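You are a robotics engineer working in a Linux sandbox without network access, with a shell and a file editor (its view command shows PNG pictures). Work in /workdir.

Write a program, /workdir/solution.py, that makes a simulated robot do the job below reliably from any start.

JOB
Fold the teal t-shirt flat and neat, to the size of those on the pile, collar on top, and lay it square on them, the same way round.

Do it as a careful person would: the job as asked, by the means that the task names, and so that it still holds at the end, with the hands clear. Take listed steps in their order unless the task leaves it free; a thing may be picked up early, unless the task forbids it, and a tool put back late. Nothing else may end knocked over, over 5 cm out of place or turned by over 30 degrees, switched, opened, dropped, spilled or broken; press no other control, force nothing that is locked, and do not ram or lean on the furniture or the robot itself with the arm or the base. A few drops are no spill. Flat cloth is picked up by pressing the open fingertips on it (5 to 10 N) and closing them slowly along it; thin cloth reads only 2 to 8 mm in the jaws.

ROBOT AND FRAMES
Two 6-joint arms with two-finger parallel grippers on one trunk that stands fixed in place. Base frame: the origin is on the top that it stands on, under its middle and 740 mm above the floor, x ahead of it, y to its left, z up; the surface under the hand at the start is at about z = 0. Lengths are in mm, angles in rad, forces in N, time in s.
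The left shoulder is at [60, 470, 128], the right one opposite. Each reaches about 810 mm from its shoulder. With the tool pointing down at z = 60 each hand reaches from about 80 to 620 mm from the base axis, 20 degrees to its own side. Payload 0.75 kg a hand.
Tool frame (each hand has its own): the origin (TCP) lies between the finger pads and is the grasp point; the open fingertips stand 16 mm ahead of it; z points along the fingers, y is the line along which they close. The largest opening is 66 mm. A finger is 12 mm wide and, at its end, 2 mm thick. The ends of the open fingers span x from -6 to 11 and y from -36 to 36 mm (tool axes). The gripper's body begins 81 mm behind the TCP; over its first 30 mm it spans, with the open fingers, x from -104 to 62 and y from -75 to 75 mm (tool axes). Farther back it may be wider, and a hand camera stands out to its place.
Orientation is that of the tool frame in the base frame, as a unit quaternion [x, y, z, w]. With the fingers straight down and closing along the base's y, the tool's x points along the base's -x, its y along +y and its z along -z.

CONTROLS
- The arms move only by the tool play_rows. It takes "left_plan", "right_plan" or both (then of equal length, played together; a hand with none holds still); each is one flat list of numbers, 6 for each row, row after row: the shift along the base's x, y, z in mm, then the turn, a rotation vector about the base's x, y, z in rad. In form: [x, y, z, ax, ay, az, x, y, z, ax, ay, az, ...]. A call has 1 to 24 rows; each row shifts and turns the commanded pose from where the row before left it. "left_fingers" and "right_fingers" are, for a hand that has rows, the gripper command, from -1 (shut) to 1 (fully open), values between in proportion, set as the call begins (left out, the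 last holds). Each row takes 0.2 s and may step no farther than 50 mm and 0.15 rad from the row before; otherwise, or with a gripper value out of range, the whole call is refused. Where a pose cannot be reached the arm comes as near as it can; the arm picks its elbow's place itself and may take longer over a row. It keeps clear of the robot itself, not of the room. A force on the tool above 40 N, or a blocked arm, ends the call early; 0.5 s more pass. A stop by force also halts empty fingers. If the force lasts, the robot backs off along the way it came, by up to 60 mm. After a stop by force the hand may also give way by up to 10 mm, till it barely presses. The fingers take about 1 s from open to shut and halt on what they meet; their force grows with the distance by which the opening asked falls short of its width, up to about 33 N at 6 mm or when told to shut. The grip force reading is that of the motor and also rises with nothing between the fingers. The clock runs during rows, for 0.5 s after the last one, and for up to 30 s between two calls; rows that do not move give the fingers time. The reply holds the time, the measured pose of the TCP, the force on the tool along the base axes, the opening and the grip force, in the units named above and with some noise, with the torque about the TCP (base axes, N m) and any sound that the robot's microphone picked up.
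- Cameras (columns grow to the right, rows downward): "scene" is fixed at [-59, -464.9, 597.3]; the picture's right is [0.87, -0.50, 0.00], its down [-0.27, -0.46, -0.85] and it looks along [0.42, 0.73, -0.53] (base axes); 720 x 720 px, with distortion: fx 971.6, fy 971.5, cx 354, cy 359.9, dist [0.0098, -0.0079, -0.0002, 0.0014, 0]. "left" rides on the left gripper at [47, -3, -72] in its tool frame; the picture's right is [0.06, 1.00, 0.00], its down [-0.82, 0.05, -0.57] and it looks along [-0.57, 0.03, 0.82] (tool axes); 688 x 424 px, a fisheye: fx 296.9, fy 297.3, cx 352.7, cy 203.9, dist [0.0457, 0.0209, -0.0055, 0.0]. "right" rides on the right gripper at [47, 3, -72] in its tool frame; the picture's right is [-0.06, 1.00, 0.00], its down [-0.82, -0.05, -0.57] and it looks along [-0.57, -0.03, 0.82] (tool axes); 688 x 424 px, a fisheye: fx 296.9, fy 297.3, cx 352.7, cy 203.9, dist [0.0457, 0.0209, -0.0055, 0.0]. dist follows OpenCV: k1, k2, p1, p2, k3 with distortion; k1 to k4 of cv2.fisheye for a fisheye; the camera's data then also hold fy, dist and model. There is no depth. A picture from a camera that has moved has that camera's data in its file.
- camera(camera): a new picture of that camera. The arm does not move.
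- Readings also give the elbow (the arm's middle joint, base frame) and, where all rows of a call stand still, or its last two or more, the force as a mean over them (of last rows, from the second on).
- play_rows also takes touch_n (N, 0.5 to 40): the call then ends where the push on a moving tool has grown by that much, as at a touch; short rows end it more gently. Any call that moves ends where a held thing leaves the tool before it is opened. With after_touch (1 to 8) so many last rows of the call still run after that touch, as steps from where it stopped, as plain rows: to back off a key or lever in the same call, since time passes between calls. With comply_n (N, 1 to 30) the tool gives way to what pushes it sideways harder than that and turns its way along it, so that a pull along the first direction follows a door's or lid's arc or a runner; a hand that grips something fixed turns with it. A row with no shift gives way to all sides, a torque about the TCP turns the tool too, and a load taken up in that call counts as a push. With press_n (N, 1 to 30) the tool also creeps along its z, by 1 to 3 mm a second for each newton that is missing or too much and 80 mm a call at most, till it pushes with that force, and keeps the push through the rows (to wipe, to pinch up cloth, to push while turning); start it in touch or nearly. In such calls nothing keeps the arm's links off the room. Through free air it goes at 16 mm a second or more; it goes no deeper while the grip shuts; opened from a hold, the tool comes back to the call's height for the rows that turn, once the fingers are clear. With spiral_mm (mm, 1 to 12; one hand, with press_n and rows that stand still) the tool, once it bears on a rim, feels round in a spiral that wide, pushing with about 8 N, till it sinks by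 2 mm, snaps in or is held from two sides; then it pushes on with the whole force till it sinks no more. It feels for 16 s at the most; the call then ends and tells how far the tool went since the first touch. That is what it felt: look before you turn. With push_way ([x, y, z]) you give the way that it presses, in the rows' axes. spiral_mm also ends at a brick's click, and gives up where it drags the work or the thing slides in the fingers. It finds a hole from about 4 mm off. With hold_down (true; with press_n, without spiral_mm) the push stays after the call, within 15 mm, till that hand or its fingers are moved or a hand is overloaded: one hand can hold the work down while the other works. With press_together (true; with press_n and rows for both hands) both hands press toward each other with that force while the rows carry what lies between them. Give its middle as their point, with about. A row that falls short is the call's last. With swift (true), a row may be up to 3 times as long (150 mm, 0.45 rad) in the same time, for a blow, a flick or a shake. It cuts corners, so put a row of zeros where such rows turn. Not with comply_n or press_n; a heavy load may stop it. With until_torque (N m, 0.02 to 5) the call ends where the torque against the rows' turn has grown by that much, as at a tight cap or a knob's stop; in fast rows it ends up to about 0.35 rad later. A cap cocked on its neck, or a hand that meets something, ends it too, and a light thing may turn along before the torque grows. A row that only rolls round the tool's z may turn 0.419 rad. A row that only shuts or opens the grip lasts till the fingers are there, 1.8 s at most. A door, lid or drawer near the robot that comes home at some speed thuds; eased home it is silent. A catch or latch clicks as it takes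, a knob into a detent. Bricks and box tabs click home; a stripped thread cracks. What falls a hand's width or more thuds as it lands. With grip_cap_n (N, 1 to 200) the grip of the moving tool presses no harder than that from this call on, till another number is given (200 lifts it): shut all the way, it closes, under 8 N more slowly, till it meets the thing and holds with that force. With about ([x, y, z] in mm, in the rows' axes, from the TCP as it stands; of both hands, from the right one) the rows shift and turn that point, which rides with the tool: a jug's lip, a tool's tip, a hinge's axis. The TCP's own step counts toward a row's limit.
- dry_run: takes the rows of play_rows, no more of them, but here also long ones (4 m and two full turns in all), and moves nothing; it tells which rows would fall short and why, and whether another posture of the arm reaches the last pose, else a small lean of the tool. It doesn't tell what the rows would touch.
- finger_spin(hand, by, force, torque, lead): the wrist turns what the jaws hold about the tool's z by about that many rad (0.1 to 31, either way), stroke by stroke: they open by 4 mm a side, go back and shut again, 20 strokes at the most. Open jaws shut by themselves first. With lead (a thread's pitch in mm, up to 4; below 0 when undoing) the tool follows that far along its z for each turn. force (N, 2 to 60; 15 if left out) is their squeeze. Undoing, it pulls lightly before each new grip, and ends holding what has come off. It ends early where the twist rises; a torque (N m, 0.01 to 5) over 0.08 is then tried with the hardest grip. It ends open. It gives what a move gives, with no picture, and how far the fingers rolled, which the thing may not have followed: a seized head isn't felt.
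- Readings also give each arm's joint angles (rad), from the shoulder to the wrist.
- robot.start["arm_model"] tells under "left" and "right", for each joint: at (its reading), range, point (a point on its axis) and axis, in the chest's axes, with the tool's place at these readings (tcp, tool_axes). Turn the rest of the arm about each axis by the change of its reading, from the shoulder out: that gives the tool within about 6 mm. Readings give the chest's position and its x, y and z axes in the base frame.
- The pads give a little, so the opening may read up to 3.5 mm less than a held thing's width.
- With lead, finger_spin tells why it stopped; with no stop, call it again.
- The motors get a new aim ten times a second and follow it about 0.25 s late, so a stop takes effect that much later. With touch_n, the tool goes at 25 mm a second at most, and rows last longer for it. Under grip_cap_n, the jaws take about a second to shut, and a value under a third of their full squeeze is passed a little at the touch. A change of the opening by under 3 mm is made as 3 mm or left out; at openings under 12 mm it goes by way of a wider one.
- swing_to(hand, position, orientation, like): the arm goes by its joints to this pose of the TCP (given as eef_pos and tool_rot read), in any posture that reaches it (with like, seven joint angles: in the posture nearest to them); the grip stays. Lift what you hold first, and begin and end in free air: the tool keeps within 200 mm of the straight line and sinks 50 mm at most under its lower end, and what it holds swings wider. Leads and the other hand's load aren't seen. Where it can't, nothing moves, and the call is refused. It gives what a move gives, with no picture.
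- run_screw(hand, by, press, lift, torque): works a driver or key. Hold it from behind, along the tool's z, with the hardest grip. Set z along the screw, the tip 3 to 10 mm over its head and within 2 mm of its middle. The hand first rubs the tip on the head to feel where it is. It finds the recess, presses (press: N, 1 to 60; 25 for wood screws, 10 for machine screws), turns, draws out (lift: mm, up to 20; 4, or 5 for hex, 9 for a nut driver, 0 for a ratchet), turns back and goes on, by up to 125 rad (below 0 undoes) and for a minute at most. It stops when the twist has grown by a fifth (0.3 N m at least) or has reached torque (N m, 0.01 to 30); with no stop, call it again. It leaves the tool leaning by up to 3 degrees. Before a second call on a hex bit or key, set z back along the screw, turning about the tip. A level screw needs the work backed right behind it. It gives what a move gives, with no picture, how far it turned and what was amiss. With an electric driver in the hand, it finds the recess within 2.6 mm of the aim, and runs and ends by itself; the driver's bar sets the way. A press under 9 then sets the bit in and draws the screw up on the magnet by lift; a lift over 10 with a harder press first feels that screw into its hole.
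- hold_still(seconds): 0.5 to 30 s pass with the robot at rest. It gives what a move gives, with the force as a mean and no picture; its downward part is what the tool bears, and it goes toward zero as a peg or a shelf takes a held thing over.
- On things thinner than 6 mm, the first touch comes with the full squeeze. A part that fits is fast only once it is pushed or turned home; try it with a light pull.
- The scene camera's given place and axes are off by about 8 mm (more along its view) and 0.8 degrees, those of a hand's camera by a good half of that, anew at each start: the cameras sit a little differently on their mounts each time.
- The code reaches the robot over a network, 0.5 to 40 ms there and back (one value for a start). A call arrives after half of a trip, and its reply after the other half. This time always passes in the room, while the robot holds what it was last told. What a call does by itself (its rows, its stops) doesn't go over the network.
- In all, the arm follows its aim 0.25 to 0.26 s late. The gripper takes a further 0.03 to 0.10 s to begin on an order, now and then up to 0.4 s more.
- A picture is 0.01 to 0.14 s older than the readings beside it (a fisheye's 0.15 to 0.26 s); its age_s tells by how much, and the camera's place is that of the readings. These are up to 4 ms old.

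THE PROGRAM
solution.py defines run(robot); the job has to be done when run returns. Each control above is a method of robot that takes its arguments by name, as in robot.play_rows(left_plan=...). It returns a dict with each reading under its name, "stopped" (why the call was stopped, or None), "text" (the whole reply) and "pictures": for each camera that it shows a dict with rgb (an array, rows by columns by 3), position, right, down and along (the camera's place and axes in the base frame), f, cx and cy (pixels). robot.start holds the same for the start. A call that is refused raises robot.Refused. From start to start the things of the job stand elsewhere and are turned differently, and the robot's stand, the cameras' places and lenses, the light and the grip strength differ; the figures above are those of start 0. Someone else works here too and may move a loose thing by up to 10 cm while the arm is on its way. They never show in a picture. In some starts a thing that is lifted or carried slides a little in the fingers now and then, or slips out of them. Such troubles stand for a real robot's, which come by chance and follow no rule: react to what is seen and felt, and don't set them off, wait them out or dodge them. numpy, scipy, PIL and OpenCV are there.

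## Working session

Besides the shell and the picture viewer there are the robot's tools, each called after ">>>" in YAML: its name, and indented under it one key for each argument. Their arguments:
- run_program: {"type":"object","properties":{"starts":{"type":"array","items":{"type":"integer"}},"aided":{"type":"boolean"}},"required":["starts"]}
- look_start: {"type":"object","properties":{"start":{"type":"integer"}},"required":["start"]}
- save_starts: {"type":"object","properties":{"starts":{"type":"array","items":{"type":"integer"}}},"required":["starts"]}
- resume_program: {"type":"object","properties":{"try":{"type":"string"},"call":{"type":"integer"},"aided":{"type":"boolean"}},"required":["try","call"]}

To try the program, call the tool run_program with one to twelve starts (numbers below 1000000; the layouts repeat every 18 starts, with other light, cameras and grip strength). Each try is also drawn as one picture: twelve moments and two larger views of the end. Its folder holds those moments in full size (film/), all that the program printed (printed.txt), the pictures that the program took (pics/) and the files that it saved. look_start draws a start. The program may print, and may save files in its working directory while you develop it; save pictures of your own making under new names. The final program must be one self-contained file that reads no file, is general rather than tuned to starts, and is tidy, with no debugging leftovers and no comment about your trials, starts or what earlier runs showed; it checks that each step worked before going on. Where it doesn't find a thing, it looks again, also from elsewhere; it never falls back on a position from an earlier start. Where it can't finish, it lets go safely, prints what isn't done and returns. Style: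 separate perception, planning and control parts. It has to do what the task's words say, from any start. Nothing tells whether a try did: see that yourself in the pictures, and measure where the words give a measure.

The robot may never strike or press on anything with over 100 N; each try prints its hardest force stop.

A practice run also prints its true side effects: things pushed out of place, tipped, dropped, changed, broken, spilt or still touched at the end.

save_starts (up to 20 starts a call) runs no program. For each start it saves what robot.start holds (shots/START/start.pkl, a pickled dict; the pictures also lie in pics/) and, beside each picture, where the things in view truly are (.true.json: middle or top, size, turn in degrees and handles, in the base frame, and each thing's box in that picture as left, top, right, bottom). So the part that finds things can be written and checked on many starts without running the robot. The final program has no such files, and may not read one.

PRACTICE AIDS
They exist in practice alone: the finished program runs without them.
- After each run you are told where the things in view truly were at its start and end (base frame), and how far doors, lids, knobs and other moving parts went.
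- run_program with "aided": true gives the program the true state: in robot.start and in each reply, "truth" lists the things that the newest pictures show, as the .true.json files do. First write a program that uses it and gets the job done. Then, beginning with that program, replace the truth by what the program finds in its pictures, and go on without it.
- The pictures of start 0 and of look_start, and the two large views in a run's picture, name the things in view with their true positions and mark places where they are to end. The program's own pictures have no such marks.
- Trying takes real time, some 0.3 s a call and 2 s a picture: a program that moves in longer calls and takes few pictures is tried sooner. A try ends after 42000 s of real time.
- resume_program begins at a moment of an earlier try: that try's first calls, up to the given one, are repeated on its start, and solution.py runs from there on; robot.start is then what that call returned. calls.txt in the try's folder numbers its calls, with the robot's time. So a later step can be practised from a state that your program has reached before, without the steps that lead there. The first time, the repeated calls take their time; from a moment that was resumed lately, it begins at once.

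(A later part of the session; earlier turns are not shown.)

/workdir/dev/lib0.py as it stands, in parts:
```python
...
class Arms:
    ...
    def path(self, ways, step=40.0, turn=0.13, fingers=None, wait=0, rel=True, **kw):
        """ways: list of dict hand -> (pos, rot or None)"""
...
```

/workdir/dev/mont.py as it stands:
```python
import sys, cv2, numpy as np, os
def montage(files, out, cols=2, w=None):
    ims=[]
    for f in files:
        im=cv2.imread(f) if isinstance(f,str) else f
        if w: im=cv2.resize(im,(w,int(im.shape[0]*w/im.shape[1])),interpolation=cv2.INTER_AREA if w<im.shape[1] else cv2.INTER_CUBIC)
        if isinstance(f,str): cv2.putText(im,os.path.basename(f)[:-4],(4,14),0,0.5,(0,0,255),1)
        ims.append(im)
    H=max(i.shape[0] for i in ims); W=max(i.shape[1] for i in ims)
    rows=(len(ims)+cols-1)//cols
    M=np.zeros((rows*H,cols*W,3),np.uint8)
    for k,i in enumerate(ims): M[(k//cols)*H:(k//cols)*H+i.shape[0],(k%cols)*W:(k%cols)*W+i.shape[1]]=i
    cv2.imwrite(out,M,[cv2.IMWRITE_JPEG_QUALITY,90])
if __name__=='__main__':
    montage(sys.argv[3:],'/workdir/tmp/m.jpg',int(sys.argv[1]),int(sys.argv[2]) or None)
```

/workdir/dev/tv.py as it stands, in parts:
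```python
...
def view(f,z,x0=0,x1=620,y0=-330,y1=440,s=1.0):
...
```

View /workdir/tmp/m.jpg

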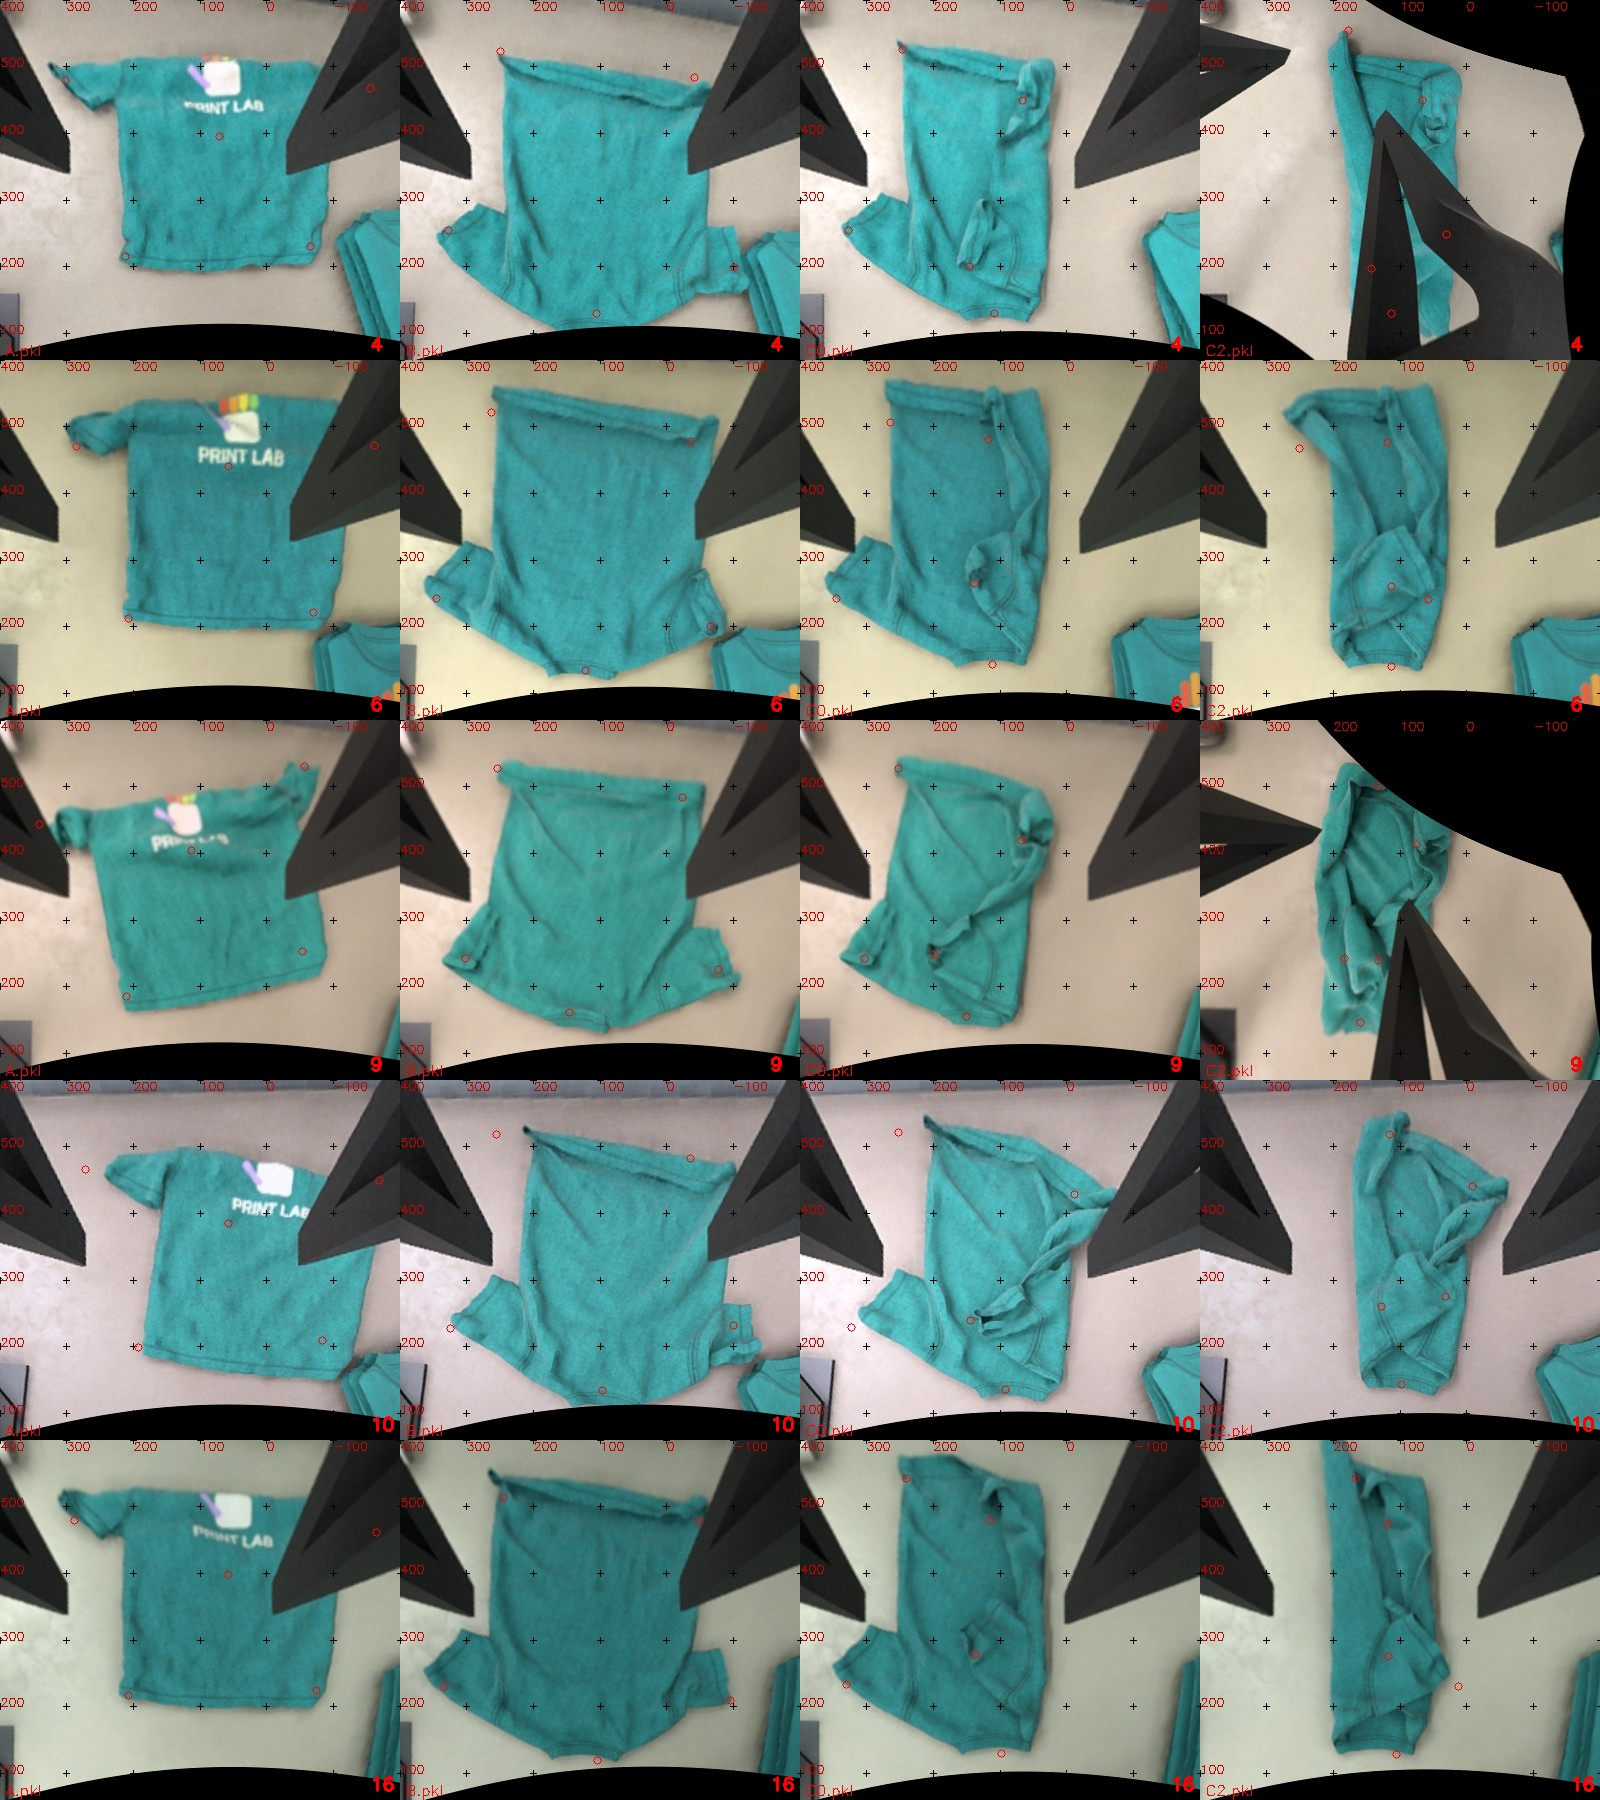

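```bash
cd /workdir; python3 - <<'EOF'
import sys; sys.path.insert(0,'dev')
from tv import *
ims=[]
for f in ['007_start16/B','007_start16/C0','007_start14/B','007_start14/C0']:
    T=view(f'runs/{f}.pkl',0,x0=100,x1=560,y0=-130,y1=380,s=0.66)
    ims.append(cv2.convertScaleAbs(T,alpha=1.35))
montage(ims,'tmp/m.jpg',2)
EOF
ls runs/007_start12/pics/*scene.png | wc -l; python3 - <<'EOF'
import sys,glob; sys.path.insert(0,'/workdir/dev')
from mont import montage
montage(sorted(glob.glob('/workdir/runs/007_start12/pics/*scene.png'))[1:],'/workdir/tmp/m2.jpg',4,400)
EOF
```

```text
9
```

View /workdir/tmp/m.jpg

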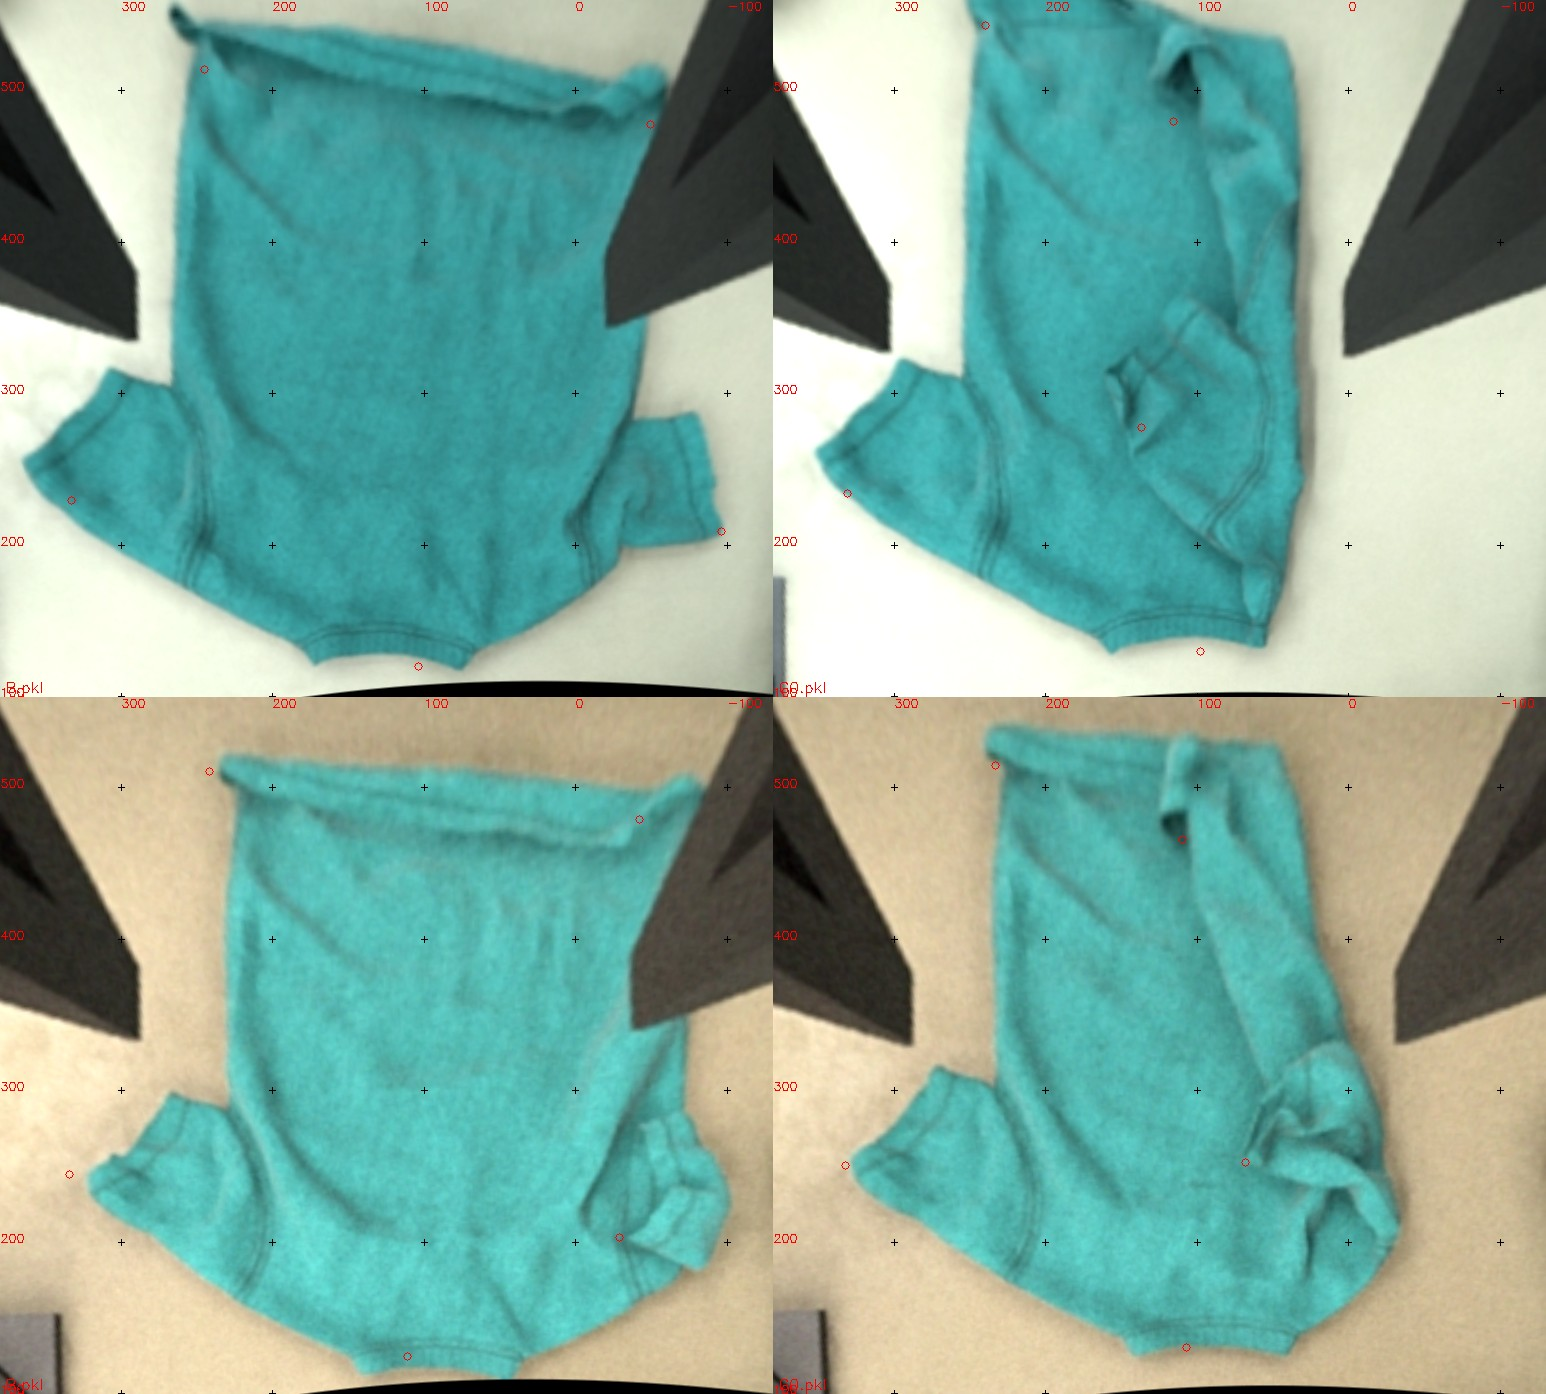

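View /workdir/tmp/m2.jpg

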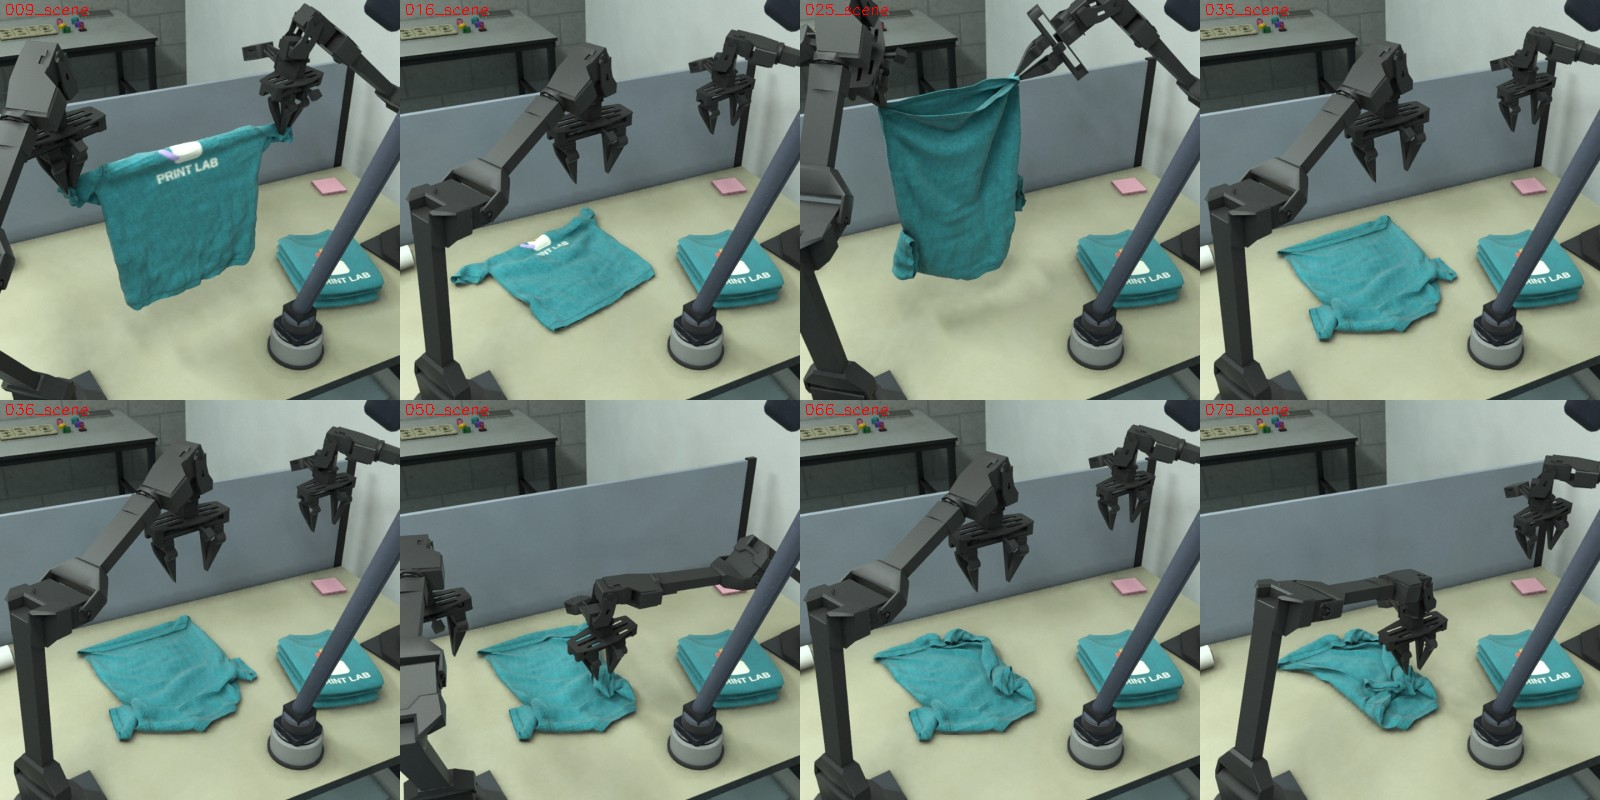

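```bash
cd /workdir; ls dev runs | head -100; cat dev/lib0.py
```

```text
dev:
ba.py
boxcal.py
e1.py
e2.py
e3.py
e4.py
e5.py
fake.py
grid.py
lib0.py
lib1.py
mont.py
tv.py

runs:
002_start1
003_start0
004_start5
005_start5
006_start0
006_start13
006_start5
006_start8
007_start0
007_start1
007_start10
007_start11
007_start12
007_start13
007_start14
007_start16
007_start4
007_start6
007_start7
007_start9
import math, time, pickle
import numpy as np, cv2
from scipy.spatial.transform import Rotation as Rot, Slerp

T0 = time.time()
HANDS = ('left', 'right')
DOWN = Rot.from_quat([0, 1, 0, 0])
SH = {'left': np.array([60., 470, 128]), 'right': np.array([60., -470, 128])}
L1, L2, L3 = 305.9, 300.0, 199.8

def orient(yaw=0.0, lean=0.0, toward=0.0):
    """tool down, turned by yaw about z, then its fingers leaned by lean toward the heading toward (degrees)"""
    t = math.radians(toward)
    axis = np.array([math.sin(t), -math.cos(t), 0.0])
    return Rot.from_rotvec(axis * math.radians(lean)) * Rot.from_euler('z', yaw, degrees=True) * DOWN

def ik(h, p, R):
    """heading, upper arm angle, elbow, forearm roll, wrist pitch, wrist roll, stretch"""
    M = R.as_matrix()
    w = np.array(p, float) - L3 * M[:, 2] - SH[h]
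    d = np.linalg.norm(w)
    head = math.atan2(w[1], w[0])
    r = math.hypot(w[0], w[1])
    dd = min(d, L1 + L2 - 1e-3)
    a1 = math.atan2(r, w[2]) - math.acos(np.clip((L1**2 + dd**2 - L2**2) / (2 * L1 * dd), -1, 1))
    a2 = math.atan2(r - L1 * math.sin(a1), w[2] - L1 * math.cos(a1))
    F = Rot.from_euler('ZY', [head, a2])
    q4, q5, q6 = (F.inv() * R).as_euler('ZYZ')
    return np.array([head, a1, a2 - a1, q4, q5, q6, d])

def outward(h, p):
    return math.degrees(math.atan2(p[1] - SH[h][1], p[0] - SH[h][0]))

def auto(h, p, yaw=0.0, lean=0, dmax=585):
    """least outward lean that reaches p"""
    for l in np.arange(lean, 100, 1.0):
        R = orient(yaw, l, outward(h, p))
        q = ik(h, p, R)
        if q[6] < dmax and q[4] < 2.1:
            return np.array(p, float), R
    print('unreachable', h, p)
    return np.array(p, float), orient(yaw, 60, outward(h, p))

def project(pic, P):
    d = np.asarray(P, float) - pic['position']
    x, y, z = d @ pic['right'], d @ pic['down'], d @ pic['along']
    k = pic['dist']
    if pic['model'] == 'fisheye':
        r = np.hypot(x, y) + 1e-9
        t = np.arctan2(r, z); t2 = t * t
        s = t * (1 + t2 * (k[0] + t2 * (k[1] + t2 * (k[2] + t2 * k[3])))) / r
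        s = np.where(t < 1.4, s, 1e3)
        u, v = x * s, y * s
    else:
        z = np.maximum(z, 1e-3)
        x, y = x / z, y / z
        r2 = np.minimum(x * x + y * y, 2)
        s = 1 + r2 * (k[0] + r2 * (k[1] + r2 * k[4]))
        u = x * s + 2 * k[2] * x * y + k[3] * (r2 + 2 * x * x)
        v = y * s + k[2] * (r2 + 2 * y * y) + 2 * k[3] * x * y
    return np.stack([pic['f'] * u + pic['cx'], pic['fy'] * v + pic['cy']], -1)

def topview(pic, z=0, x0=-60, x1=660, y0=-400, y1=500, s=1.0):
    X, Y = np.meshgrid(np.arange(x1, x0, -s), np.arange(y1, y0, -s), indexing='ij')
    uv = project(pic, np.stack([X, Y, np.full_like(X, z)], -1)).astype(np.float32)
    return cv2.remap(pic['rgb'], uv[..., 0], uv[..., 1], cv2.INTER_LINEAR)

class Arms:
    def __init__(self, robot):
        self.robot = robot
        self.last = robot.start
        self.cmd = {}
        self.sync()
        self.verbose = True
    def sync(self, hands=HANDS):
        for h in hands:
            self.cmd[h] = (self.pos(h), self.rot(h))
    def pos(self, h): return np.array(self.last[h + '_eef_pos'], float)
    def rot(self, h): return Rot.from_quat(self.last[h + '_tool_rot'])
    def force(self, h): return np.array(self.last[h + '_force'], float)
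    def gap(self, h): return self.last[h + '_finger_gap']
    def shirt(self):
        for t in self.last.get('truth', {}).get('things', []) if isinstance(self.last.get('truth'), dict) else self.last.get('truth', []):
            if t['name'] == 'teal t-shirt':
                return t
    def report(self, tag=''):
        s = f"{tag} t={self.last['t']} w={time.time()-T0:.0f} stop={(self.last['stopped'] or '')[:40]}"
        for h in HANDS:
            e = (self.rot(h) * self.cmd[h][1].inv()).as_rotvec(degrees=True)
            s += f" | {h[0]} p={np.round(self.pos(h)).astype(int)} e={np.round(self.pos(h)-self.cmd[h][0]).astype(int)} F={np.round(self.force(h)).astype(int)} g={self.gap(h)}"
        for k, v in self.last.items():
            if 'reach' in k: s += f'\n   !! {k[:5]} {v}'
        print(s)
    def truth(self, tag=''):
        t = self.shirt()
        if t: print(tag, {k: np.round(v).astype(int).tolist() if k != 'lies_open' else v for k, v in t.items() if k in ('own_corners', 'neck', 'lies_open', 'top_z')})
    def path(self, ways, step=40.0, turn=0.13, fingers=None, wait=0, rel=True, **kw):
        """ways: list of dict hand -> (pos, rot or None)"""
        hands = sorted({h for w in ways for h in w})
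        if rel: self.sync(hands)
        cur = {h: self.cmd[h] for h in hands}
        rows = {h: [] for h in hands}
        for w in ways:
            n = 1
            d = {}
            for h in hands:
                p, r = w.get(h, cur[h])
                p = cur[h][0] if p is None else np.array(p, float)
                r = cur[h][1] if r is None else r
                d[h] = np.r_[p - cur[h][0], (r * cur[h][1].inv()).as_rotvec()]
                n = max(n, math.ceil(np.linalg.norm(d[h][:3]) / w.get('step', step)), math.ceil(np.linalg.norm(d[h][3:]) / turn)) if False else max(n, math.ceil(np.linalg.norm(d[h][:3]) / step), math.ceil(np.linalg.norm(d[h][3:]) / turn))
                cur[h] = (p, r)
            for h in hands:
                rows[h] += [d[h] / n] * n
        for h in hands:
            rows[h] += [np.zeros(6)] * wait
        N = len(rows[hands[0]])
        self.cmd.update(cur)
        for i in range(0, N, 24):
            args = {h + '_plan': [float(v) for r in rows[h][i:i + 24] for v in r] for h in hands}
            for h, f in (fingers or {}).items():
                args[h + '_fingers'] = f
            self.last = self.robot.play_rows(**args, **kw)
            if self.last['stopped']:
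                break
        return self.last
    def go(self, left=None, right=None, tag=None, **kw):
        r = self.path([{h: v for h, v in (('left', left), ('right', right)) if v is not None}], **kw)
        if tag: self.report(tag)
        return r
    def grip(self, rows=1, tag=None, **kw):
        f = {h: kw.pop(h) for h in HANDS if h in kw}
        r = self.path([{h: (None, None) for h in f}], fingers=f, wait=rows - 1, **kw)
        if tag: self.report(tag)
        return r
    def shot(self, cam, name=None):
        r = self.robot.camera(camera=cam)
        p = r['pictures'][cam]
        self.last = dict(self.last, truth=r.get('truth', []))
        if name:
            pickle.dump(dict(pic=p, reply={k: v for k, v in self.last.items() if k != 'pictures'}), open(f'{name}.pkl', 'wb'))
        return p
```

```bash
cd /workdir; cat dev/lib1.py dev/e5.py; nproc; free -g
```

```text
TIP = 16.0
HULL = np.array([[x, y, z] for x in (-104, 62) for y in (-75, 75) for z in (-81, -111)] + [[-150, -35, -130], [-150, 35, -130], [47, 0, -60]], float)
HULL[:8, 1] *= np.where(HULL[:8, 0] < 0, 0.5, 1)
HULL = np.vstack([HULL, [[-35, 75, -81], [-35, -75, -81]]])
WALL = dict(n=np.array([1.0, 0, 0]), d=580.0, z=0.0)

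def tcp_of(tip, R):
    return np.array(tip, float) - TIP * R.as_matrix()[:, 2]

def feasible(h, tip, R, dmax=592):
    p = tcp_of(tip, R)
    q = ik(h, p, R)
    P = p + R.apply(HULL)
    return q[6] < dmax and 0.2 < q[4] < 2.12 and abs(q[5]) < 2.9 and abs(q[3]) < 2 and q[1] < 1.38 and q[2] < 2.85 and (P @ WALL['n']).max() < WALL['d'] - 15 and P[:, 2].min() > WALL['z'] + 15

def grasp_pose(h, tip, close, tol=30, also=(), lean0=0.0, yaws=None):
    """closing line level, heading close (deg); returns yaw, lean (about the closing line; + = fingers toward heading yaw)"""
    best = None
    for base in ((close - 90, close + 90) if yaws is None else yaws):
        for dev in np.arange(-tol, tol + 1, 5):
            yaw = (base + dev + 180) % 360 - 180
            for lean in sorted(np.arange(-50, 51, 2.5), key=lambda l: abs(l - lean0)):
                R = orient(yaw, lean, yaw)
                if feasible(h, tip, R):
                    rel = abs((yaw - outward(h, tip) + 180) % 360 - 180)
                    cost = abs(lean - lean0) + 0.6 * abs(dev) + 0.1 * rel
                    if best is None or cost < best[0]:
                        if all(carry_rot(h, p, R, quiet=True) is not None for p in also):
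                            best = (cost, yaw, lean)
                    break
    if best is None:
        return None
    return best

def carry_rot(h, tip, R, quiet=False):
    """R tilted as little as possible so that tip is reached"""
    for tilt in np.arange(0, 70, 2.0):
        for dh in ((0,) if tilt == 0 else (0, -30, 30, -60, 60)):
            t = math.radians(outward(h, tip) + dh)
            Q = Rot.from_rotvec(np.array([math.sin(t), -math.cos(t), 0]) * math.radians(tilt)) * R
            if feasible(h, tip, Q):
                return Q
    if quiet:
        return None
    print('  no carry pose', h, np.round(tip))
    return R

class Lab(Arms):
    def tip(self, h): return self.pos(h) + TIP * self.rot(h).as_matrix()[:, 2]
    def tips(self, ways, base=None, tag=None, **kw):
        """ways: list of dict hand -> tip or (tip, R)"""
        out = []
        for w in ways:
            o = {}
            for h, v in w.items():
                if isinstance(v, tuple):
                    tip, R = v
                else:
                    tip, R = v, self.base[h]
                R = carry_rot(h, tip, R)
                o[h] = (tcp_of(tip, R), R)
            out.append(o)
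        r = self.path(out, **kw)
        if tag or r['stopped']: self.report(tag or '')
        return r
    def pinch(self, grasps, opening=0.1, press=6, above=90, surface=0):
        """grasps: hand -> (xy, yaw, lean)"""
        z0 = WALL['z']
        R = {h: orient(g[1], g[2], g[1]) for h, g in grasps.items()}
        at = lambda z: {h: (np.r_[g[0][:2], z0 + z], R[h]) for h, g in grasps.items()}
        ways = []
        if any(self.tip(h)[2] < z0 + above - 30 for h in grasps):
            ways.append({h: (np.r_[self.tip(h)[:2], max(self.tip(h)[2], z0 + above)], self.rot(h)) for h in grasps})
        self.tips(ways + [at(above), at(surface + 40)], fingers={h: opening for h in grasps}, step=45, turn=0.145)
        self.tips([at(surface + 10)], step=20)
        self.grip(rows=5, **{h: opening for h in grasps}, press_n=press, push_way=[0, 0, -1])
        self.grip(rows=6, **{h: -1 for h in grasps}, press_n=press, push_way=[0, 0, -1])
        print('pinch', self.last['t'], {h: (np.round(self.tip(h) - np.r_[g[0][:2], z0]).tolist(), round(g[1]), g[2], self.gap(h)) for h, g in grasps.items()})
        for h, g in grasps.items():
            self.base[h] = orient(g[1])
        self.tips([{h: (self.tip(h) + [0, 0, 35], R[h]) for h in grasps}], step=18)
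    def let_go(self, hands, shift=(0, 0), opening=0.0, up=80):
        self.grip(rows=1, **{h: opening for h in hands})
        self.tips([{h: (self.tip(h) + [*shift, 15], self.rot(h)) for h in hands}, {h: self.tip(h) + [*shift, up] for h in hands}], step=30)
    def look(self, name, x=170, y=130):
        self.tips([dict(left=(np.array([x, y, 330.]), orient()), right=(np.array([300, -330, 250.]), orient()))], fingers=dict(left=1, right=1), step=48, turn=0.145)
        self.shot('left', name); self.truth(name)

def unit(v): return np.array(v, float) / np.linalg.norm(v)
def heading(v): return math.degrees(math.atan2(v[1], v[0]))
def arc(a, b, height, n=6):
    a, b = np.array(a, float), np.array(b, float)
    return [a + (b - a) * (1 - math.cos(t)) / 2 + [0, 0, height * math.sin(t)] for t in np.linspace(0, math.pi, n + 1)[1:]]
VAR = {(312, 22): 0, (338, 93): 1, (330, 46): 4, (305, 108): 6, (219, 73): 7, (335, 42): 9, (285, 159): 10, (327, 42): 11, (327, 69): 12, (286, -5): 13, (317, 104): 14, (266, 68): 16}

def own(A):
    A.shot('scene')
    t = A.shirt()
    return np.array(t['own_corners'], float), np.array(t['neck'], float)

def pick(A, pts, closes, tol=30, **kw):
    g = {}
    for h, p in pts.items():
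        b = grasp_pose(h, np.r_[p[:2], WALL['z']], 0, tol, yaws=[closes[h]]) or grasp_pose(h, np.r_[p[:2], WALL['z']], 0, 90, yaws=[closes[h]])
        g[h] = (p, b[1], b[2])
    A.pinch(g, **kw)

def both(c, ang, half, z):
    n = np.array([-math.sin(math.radians(ang)), math.cos(math.radians(ang))])
    return dict(left=np.r_[np.array(c) + half * n, z + WALL['z']], right=np.r_[np.array(c) - half * n, z + WALL['z']])

def fold_one(A, p, target, close, name, height=0.3, hands=('left', 'right')):
    z0 = WALL['z']
    opts = []
    for h in hands:
        b = grasp_pose(h, np.r_[p[:2], z0], close, 30, also=[np.r_[target[:2], z0 + 15]])
        if b: opts.append((b[0], h, b))
    if not opts:
        print('cannot reach', name); return
    _, h, b = min(opts)
    o = 'left' if h == 'right' else 'right'
    A.tips([{o: (np.array([250, 400 if o == 'left' else -330, 220.]), orient())}], step=48, turn=0.145)
    A.pinch({h: (p, b[1], b[2])})
    D = np.linalg.norm(target[:2] - p[:2])
    A.tips([{h: w} for w in arc(np.r_[p[:2], z0 + 20], np.r_[target[:2], z0 + 25], height * D - 20)], step=25)
    A.tips([{h: np.r_[target[:2], z0 + 15]}], step=15)
    A.let_go([h], shift=8 * unit(target[:2] - p[:2]))

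def run(robot):
    A = Lab(robot); A.base = {h: orient() for h in HANDS}
    t = A.shirt()
    k = VAR[tuple(int(v) for v in t['centre'][:2])]
    c = np.array(t['own_corners'], float)
    z0 = WALL['z'] = c[0, 2] - 1
    WALL['d'] = 600
    cen = np.array(t['centre'])
    # A
    pick(A, dict(left=c[3] + 6 * unit(cen - c[3]), right=c[2] + 4 * unit(cen - c[2])), dict(left=10, right=15), opening=0.3)
    A.tips([{h: A.tip(h) + [0, 0, 150] for h in HANDS}], step=40)
    A.tips([both((250, 110), 0, 170, 370), both((170, 130), 0, 225, 370)], step=35, tag='hang')
    A.shot('scene'); A.truth('hang')
    A.tips([both((150, 130), 0, 225, 300), both((200, 120), 0, 225, 220), both((290, 100), 0, 225, 130), both((400, 80), 0, 225, 70), both((450, 70), 0, 225, 40)], step=30, tag='laidA')
    A.let_go(HANDS)
    A.look('A')
    # B
    c, neck = own(A)
    l, r = (c[0], c[1]) if c[0, 1] > c[1, 1] else (c[1], c[0])
    ax = heading(l - r) - 90
    pick(A, dict(left=l, right=r), dict(left=ax + (0 if k % 2 else 45), right=ax + (0 if k % 2 else -45)), tol=20)
    half = max(140, np.linalg.norm(l - r) / 2)
    mid = (l + r)[:2] / 2
    A.tips([both(mid + [60, 0], 0, half, 150), both(mid + [120, 0], 0, half, 320), both((260, 140), 0, 146, 480)], step=35, tag='hangB')
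    A.shot('scene'); A.truth('hangB')
    ang = -8
    e = np.array([math.cos(math.radians(ang)), math.sin(math.radians(ang))]); n = np.array([-e[1], e[0]])
    end = np.array([505, 110.])
    A.tips([both(end - s * e, ang, 146, z) for s, z in ((400, 470), (400, 400), (350, 300), (260, 200), (150, 110), (50, 50), (0, 25))], step=30, tag='laidB')
    A.tips([both(end, ang, 146, 12)], step=15)
    A.let_go(HANDS, shift=5 * e)
    A.look('B')
    # C
    c, neck = own(A)
    hem = (c[0] + c[1]) / 2
    e = unit((hem - neck)[:2]); n = np.array([-e[1], e[0]])
    def mirror(p, side):
        u = (p[:2] - hem[:2]) @ n
        return np.r_[p[:2] + 2 * (side * 80 - u) * n, z0]
    for side in (-1, 1):
        for what in (('sleeve', 'hem') if k in (0, 4, 7, 9, 12, 13) else ('hem', 'sleeve')):
            c, neck = own(A)
            pair = c[:2] if what == 'hem' else c[2:]
            i = np.argmax([side * (q[:2] - hem[:2]) @ n for q in pair]) if side < 0 else 1 - idx[what]
            if side < 0: idx = dict(locals().get('idx', {}), **{what: i})
            p = pair[i]
            fold_one(A, p, mirror(p, side), heading(n), what)
        A.look(f'C{side + 1}')
2
               total        used        free      shared  buff/cache   available
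Mem:               3           0           3           0           0           3
Swap:              0           0           0
```

View /workdir/start0/pics/000_scene.png

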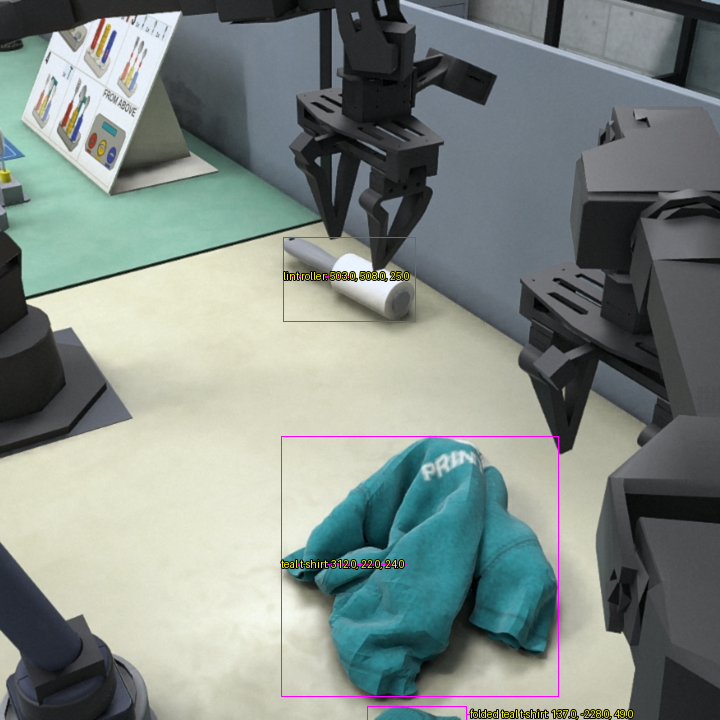

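```bash
cd /workdir; cat dev/grid.py dev/tv.py dev/mont.py dev/fake.py; cat shots/0/*.true.json | head -80; ls shots/0 shots/0/pics; ls runs/007_start16
```

```text
# usage: grid.py RUNPREFIX name1,name2 [starts] -> tmp/m.jpg
import sys, glob, os
sys.path.insert(0,'/workdir/dev')
from tv import *
pre=sys.argv[1]; names=sys.argv[2].split(',')
dirs=sorted(glob.glob(f'/workdir/runs/{pre}_start*'),key=lambda d:int(d.split('start')[-1]))
if len(sys.argv)>3: dirs=[f'/workdir/runs/{pre}_start{s}' for s in sys.argv[3].split(',')]
ims=[]
for d in dirs:
    for n in names:
        f=f'{d}/{n}.pkl'
        if not os.path.exists(f): ims.append(np.zeros((10,10,3),np.uint8)); continue
        T=view(f,0,x0=60,x1=600,y0=-200,y1=400,s=1.5)
        cv2.putText(T,d.split('start')[-1],(370,350),0,0.6,(0,0,255),2)
        ims.append(T)
montage(ims,'/workdir/tmp/m.jpg',4)
import pickle, sys, numpy as np, json, os
exec(open('/workdir/dev/lib0.py').read())
sys.path.insert(0,'/workdir/dev')
from mont import montage
def load(f):
    if f.endswith('.pkl'):
        d=pickle.load(open(f,'rb')); return d['pic'], d['reply'].get('truth',[])
    p=json.load(open(f[:-4]+'.json'))
    p={k:(np.array(v) if isinstance(v,list) else v) for k,v in p.items()}
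    p['rgb']=cv2.imread(f)[...,::-1].copy()
    return p, []
def view(f,z,x0=0,x1=620,y0=-330,y1=440,s=1.0):
    pic,truth=load(f)
    T=topview(pic,z=z,x0=x0,x1=x1,y0=y0,y1=y1,s=s)[...,::-1].copy()
    px=lambda c:(int((y1-c[1])/s),int((x1-c[0])/s))
    for x in range(0,700,100):
        for y in range(-400,500,100):
            cv2.drawMarker(T,px((x,y)),(0,0,0),0,6)
        cv2.putText(T,str(x),(0,px((x,0))[1]),0,0.4,(0,0,200))
    for y in range(-400,500,100): cv2.putText(T,str(y),(px((0,y))[0],10),0,0.4,(0,0,200))
    for t in truth:
        if 'own_corners' in t:
            for c in t['own_corners']+[t['neck']]: cv2.circle(T,px(c),4,(0,0,255),1)
    cv2.putText(T,os.path.basename(f),(5,T.shape[0]-5),0,0.5,(0,0,255))
    return T
if __name__=='__main__':
    montage([view(f,float(sys.argv[1])) for f in sys.argv[2:]],'/workdir/tmp/m.jpg',2)
import sys, cv2, numpy as np, os
def montage(files, out, cols=2, w=None):
    ims=[]
    for f in files:
        im=cv2.imread(f) if isinstance(f,str) else f
        if w: im=cv2.resize(im,(w,int(im.shape[0]*w/im.shape[1])),interpolation=cv2.INTER_AREA if w<im.shape[1] else cv2.INTER_CUBIC)
        if isinstance(f,str): cv2.putText(im,os.path.basename(f)[:-4],(4,14),0,0.5,(0,0,255),1)
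        ims.append(im)
    H=max(i.shape[0] for i in ims); W=max(i.shape[1] for i in ims)
    rows=(len(ims)+cols-1)//cols
    M=np.zeros((rows*H,cols*W,3),np.uint8)
    for k,i in enumerate(ims): M[(k//cols)*H:(k//cols)*H+i.shape[0],(k%cols)*W:(k%cols)*W+i.shape[1]]=i
    cv2.imwrite(out,M,[cv2.IMWRITE_JPEG_QUALITY,90])
if __name__=='__main__':
    montage(sys.argv[3:],'/workdir/tmp/m.jpg',int(sys.argv[1]),int(sys.argv[2]) or None)
# kinematics-only stand-in to catch python errors before a real run
import pickle, json, numpy as np, sys, os, importlib.util
from scipy.spatial.transform import Rotation as Rot
class Fake:
    class Refused(Exception): pass
    def __init__(s, n):
        s.start=pickle.load(open(f'/workdir/shots/{n}/start.pkl','rb'))
        th={}
        for c in ['scene','left','right']:
            for t in json.load(open(f'/workdir/shots/{n}/pics/000_{c}.true.json'))['things']: th[(t['name'],tuple(t['centre']))]=t
        s.start['truth']=s.truth=list(th.values()); s.st={k:v for k,v in s.start.items()}; s.ncam=0
    def play_rows(s, **k):
        s.st=dict(s.st); n=0
        for h in ('left','right'):
            if h+'_plan' in k:
                r=np.reshape(k[h+'_plan'],(-1,6)); n=len(r); assert n<=24
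                assert np.linalg.norm(r[:,:3],axis=1).max()<=50 and np.linalg.norm(r[:,3:],axis=1).max()<=.15
                s.st[h+'_eef_pos']=list(s.st[h+'_eef_pos']+r[:,:3].sum(0))
                R=Rot.from_quat(s.st[h+'_tool_rot'])
                for v in r: R=Rot.from_rotvec(v[3:])*R
                s.st[h+'_tool_rot']=list(R.as_quat())
                if h+'_fingers' in k: s.st[h+'_finger_gap']=max(3,33*(k[h+'_fingers']+1))
            else: assert h+'_fingers' not in k
        s.st['t']=round(s.st['t']+.2*n+.5,1)
        return s.st
    def camera(s, camera):
        s.ncam+=1
        if s.ncam>1:
            t=[t for t in s.truth if 'own_corners' in t][0]
            if s.ncam<5: t['own_corners']=[[170,270,0],[170,-20,0],[450,-150,0],[450,290,0]]; t['neck']=[400,80,0]
            else: t['own_corners']=[[525,255,0],[485,-35,0],[200,-70,0],[260,370,0]]; t['neck']=[110,165,0]
        return dict(pictures=s.start['pictures'],truth=s.truth)
os.chdir('/workdir/tmp')
spec=importlib.util.spec_from_file_location('sol','/workdir/solution.py'); m=importlib.util.module_from_spec(spec); spec.loader.exec_module(m)
for n in sys.argv[1:]:
    f=Fake(n); m.run(f); print('t',f.st['t'])
shots/0:
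pics
start.pkl

shots/0/pics:
000_left.json
000_left.png
000_left.true.json
000_right.json
000_right.png
000_right.true.json
000_scene.json
000_scene.png
000_scene.true.json
A.pkl
B.pkl
C0.pkl
C2.pkl
calls.txt
film
film.png
pics
printed.txt
solution.pycat: 'shots/0/*.true.json': No such file or directory
```

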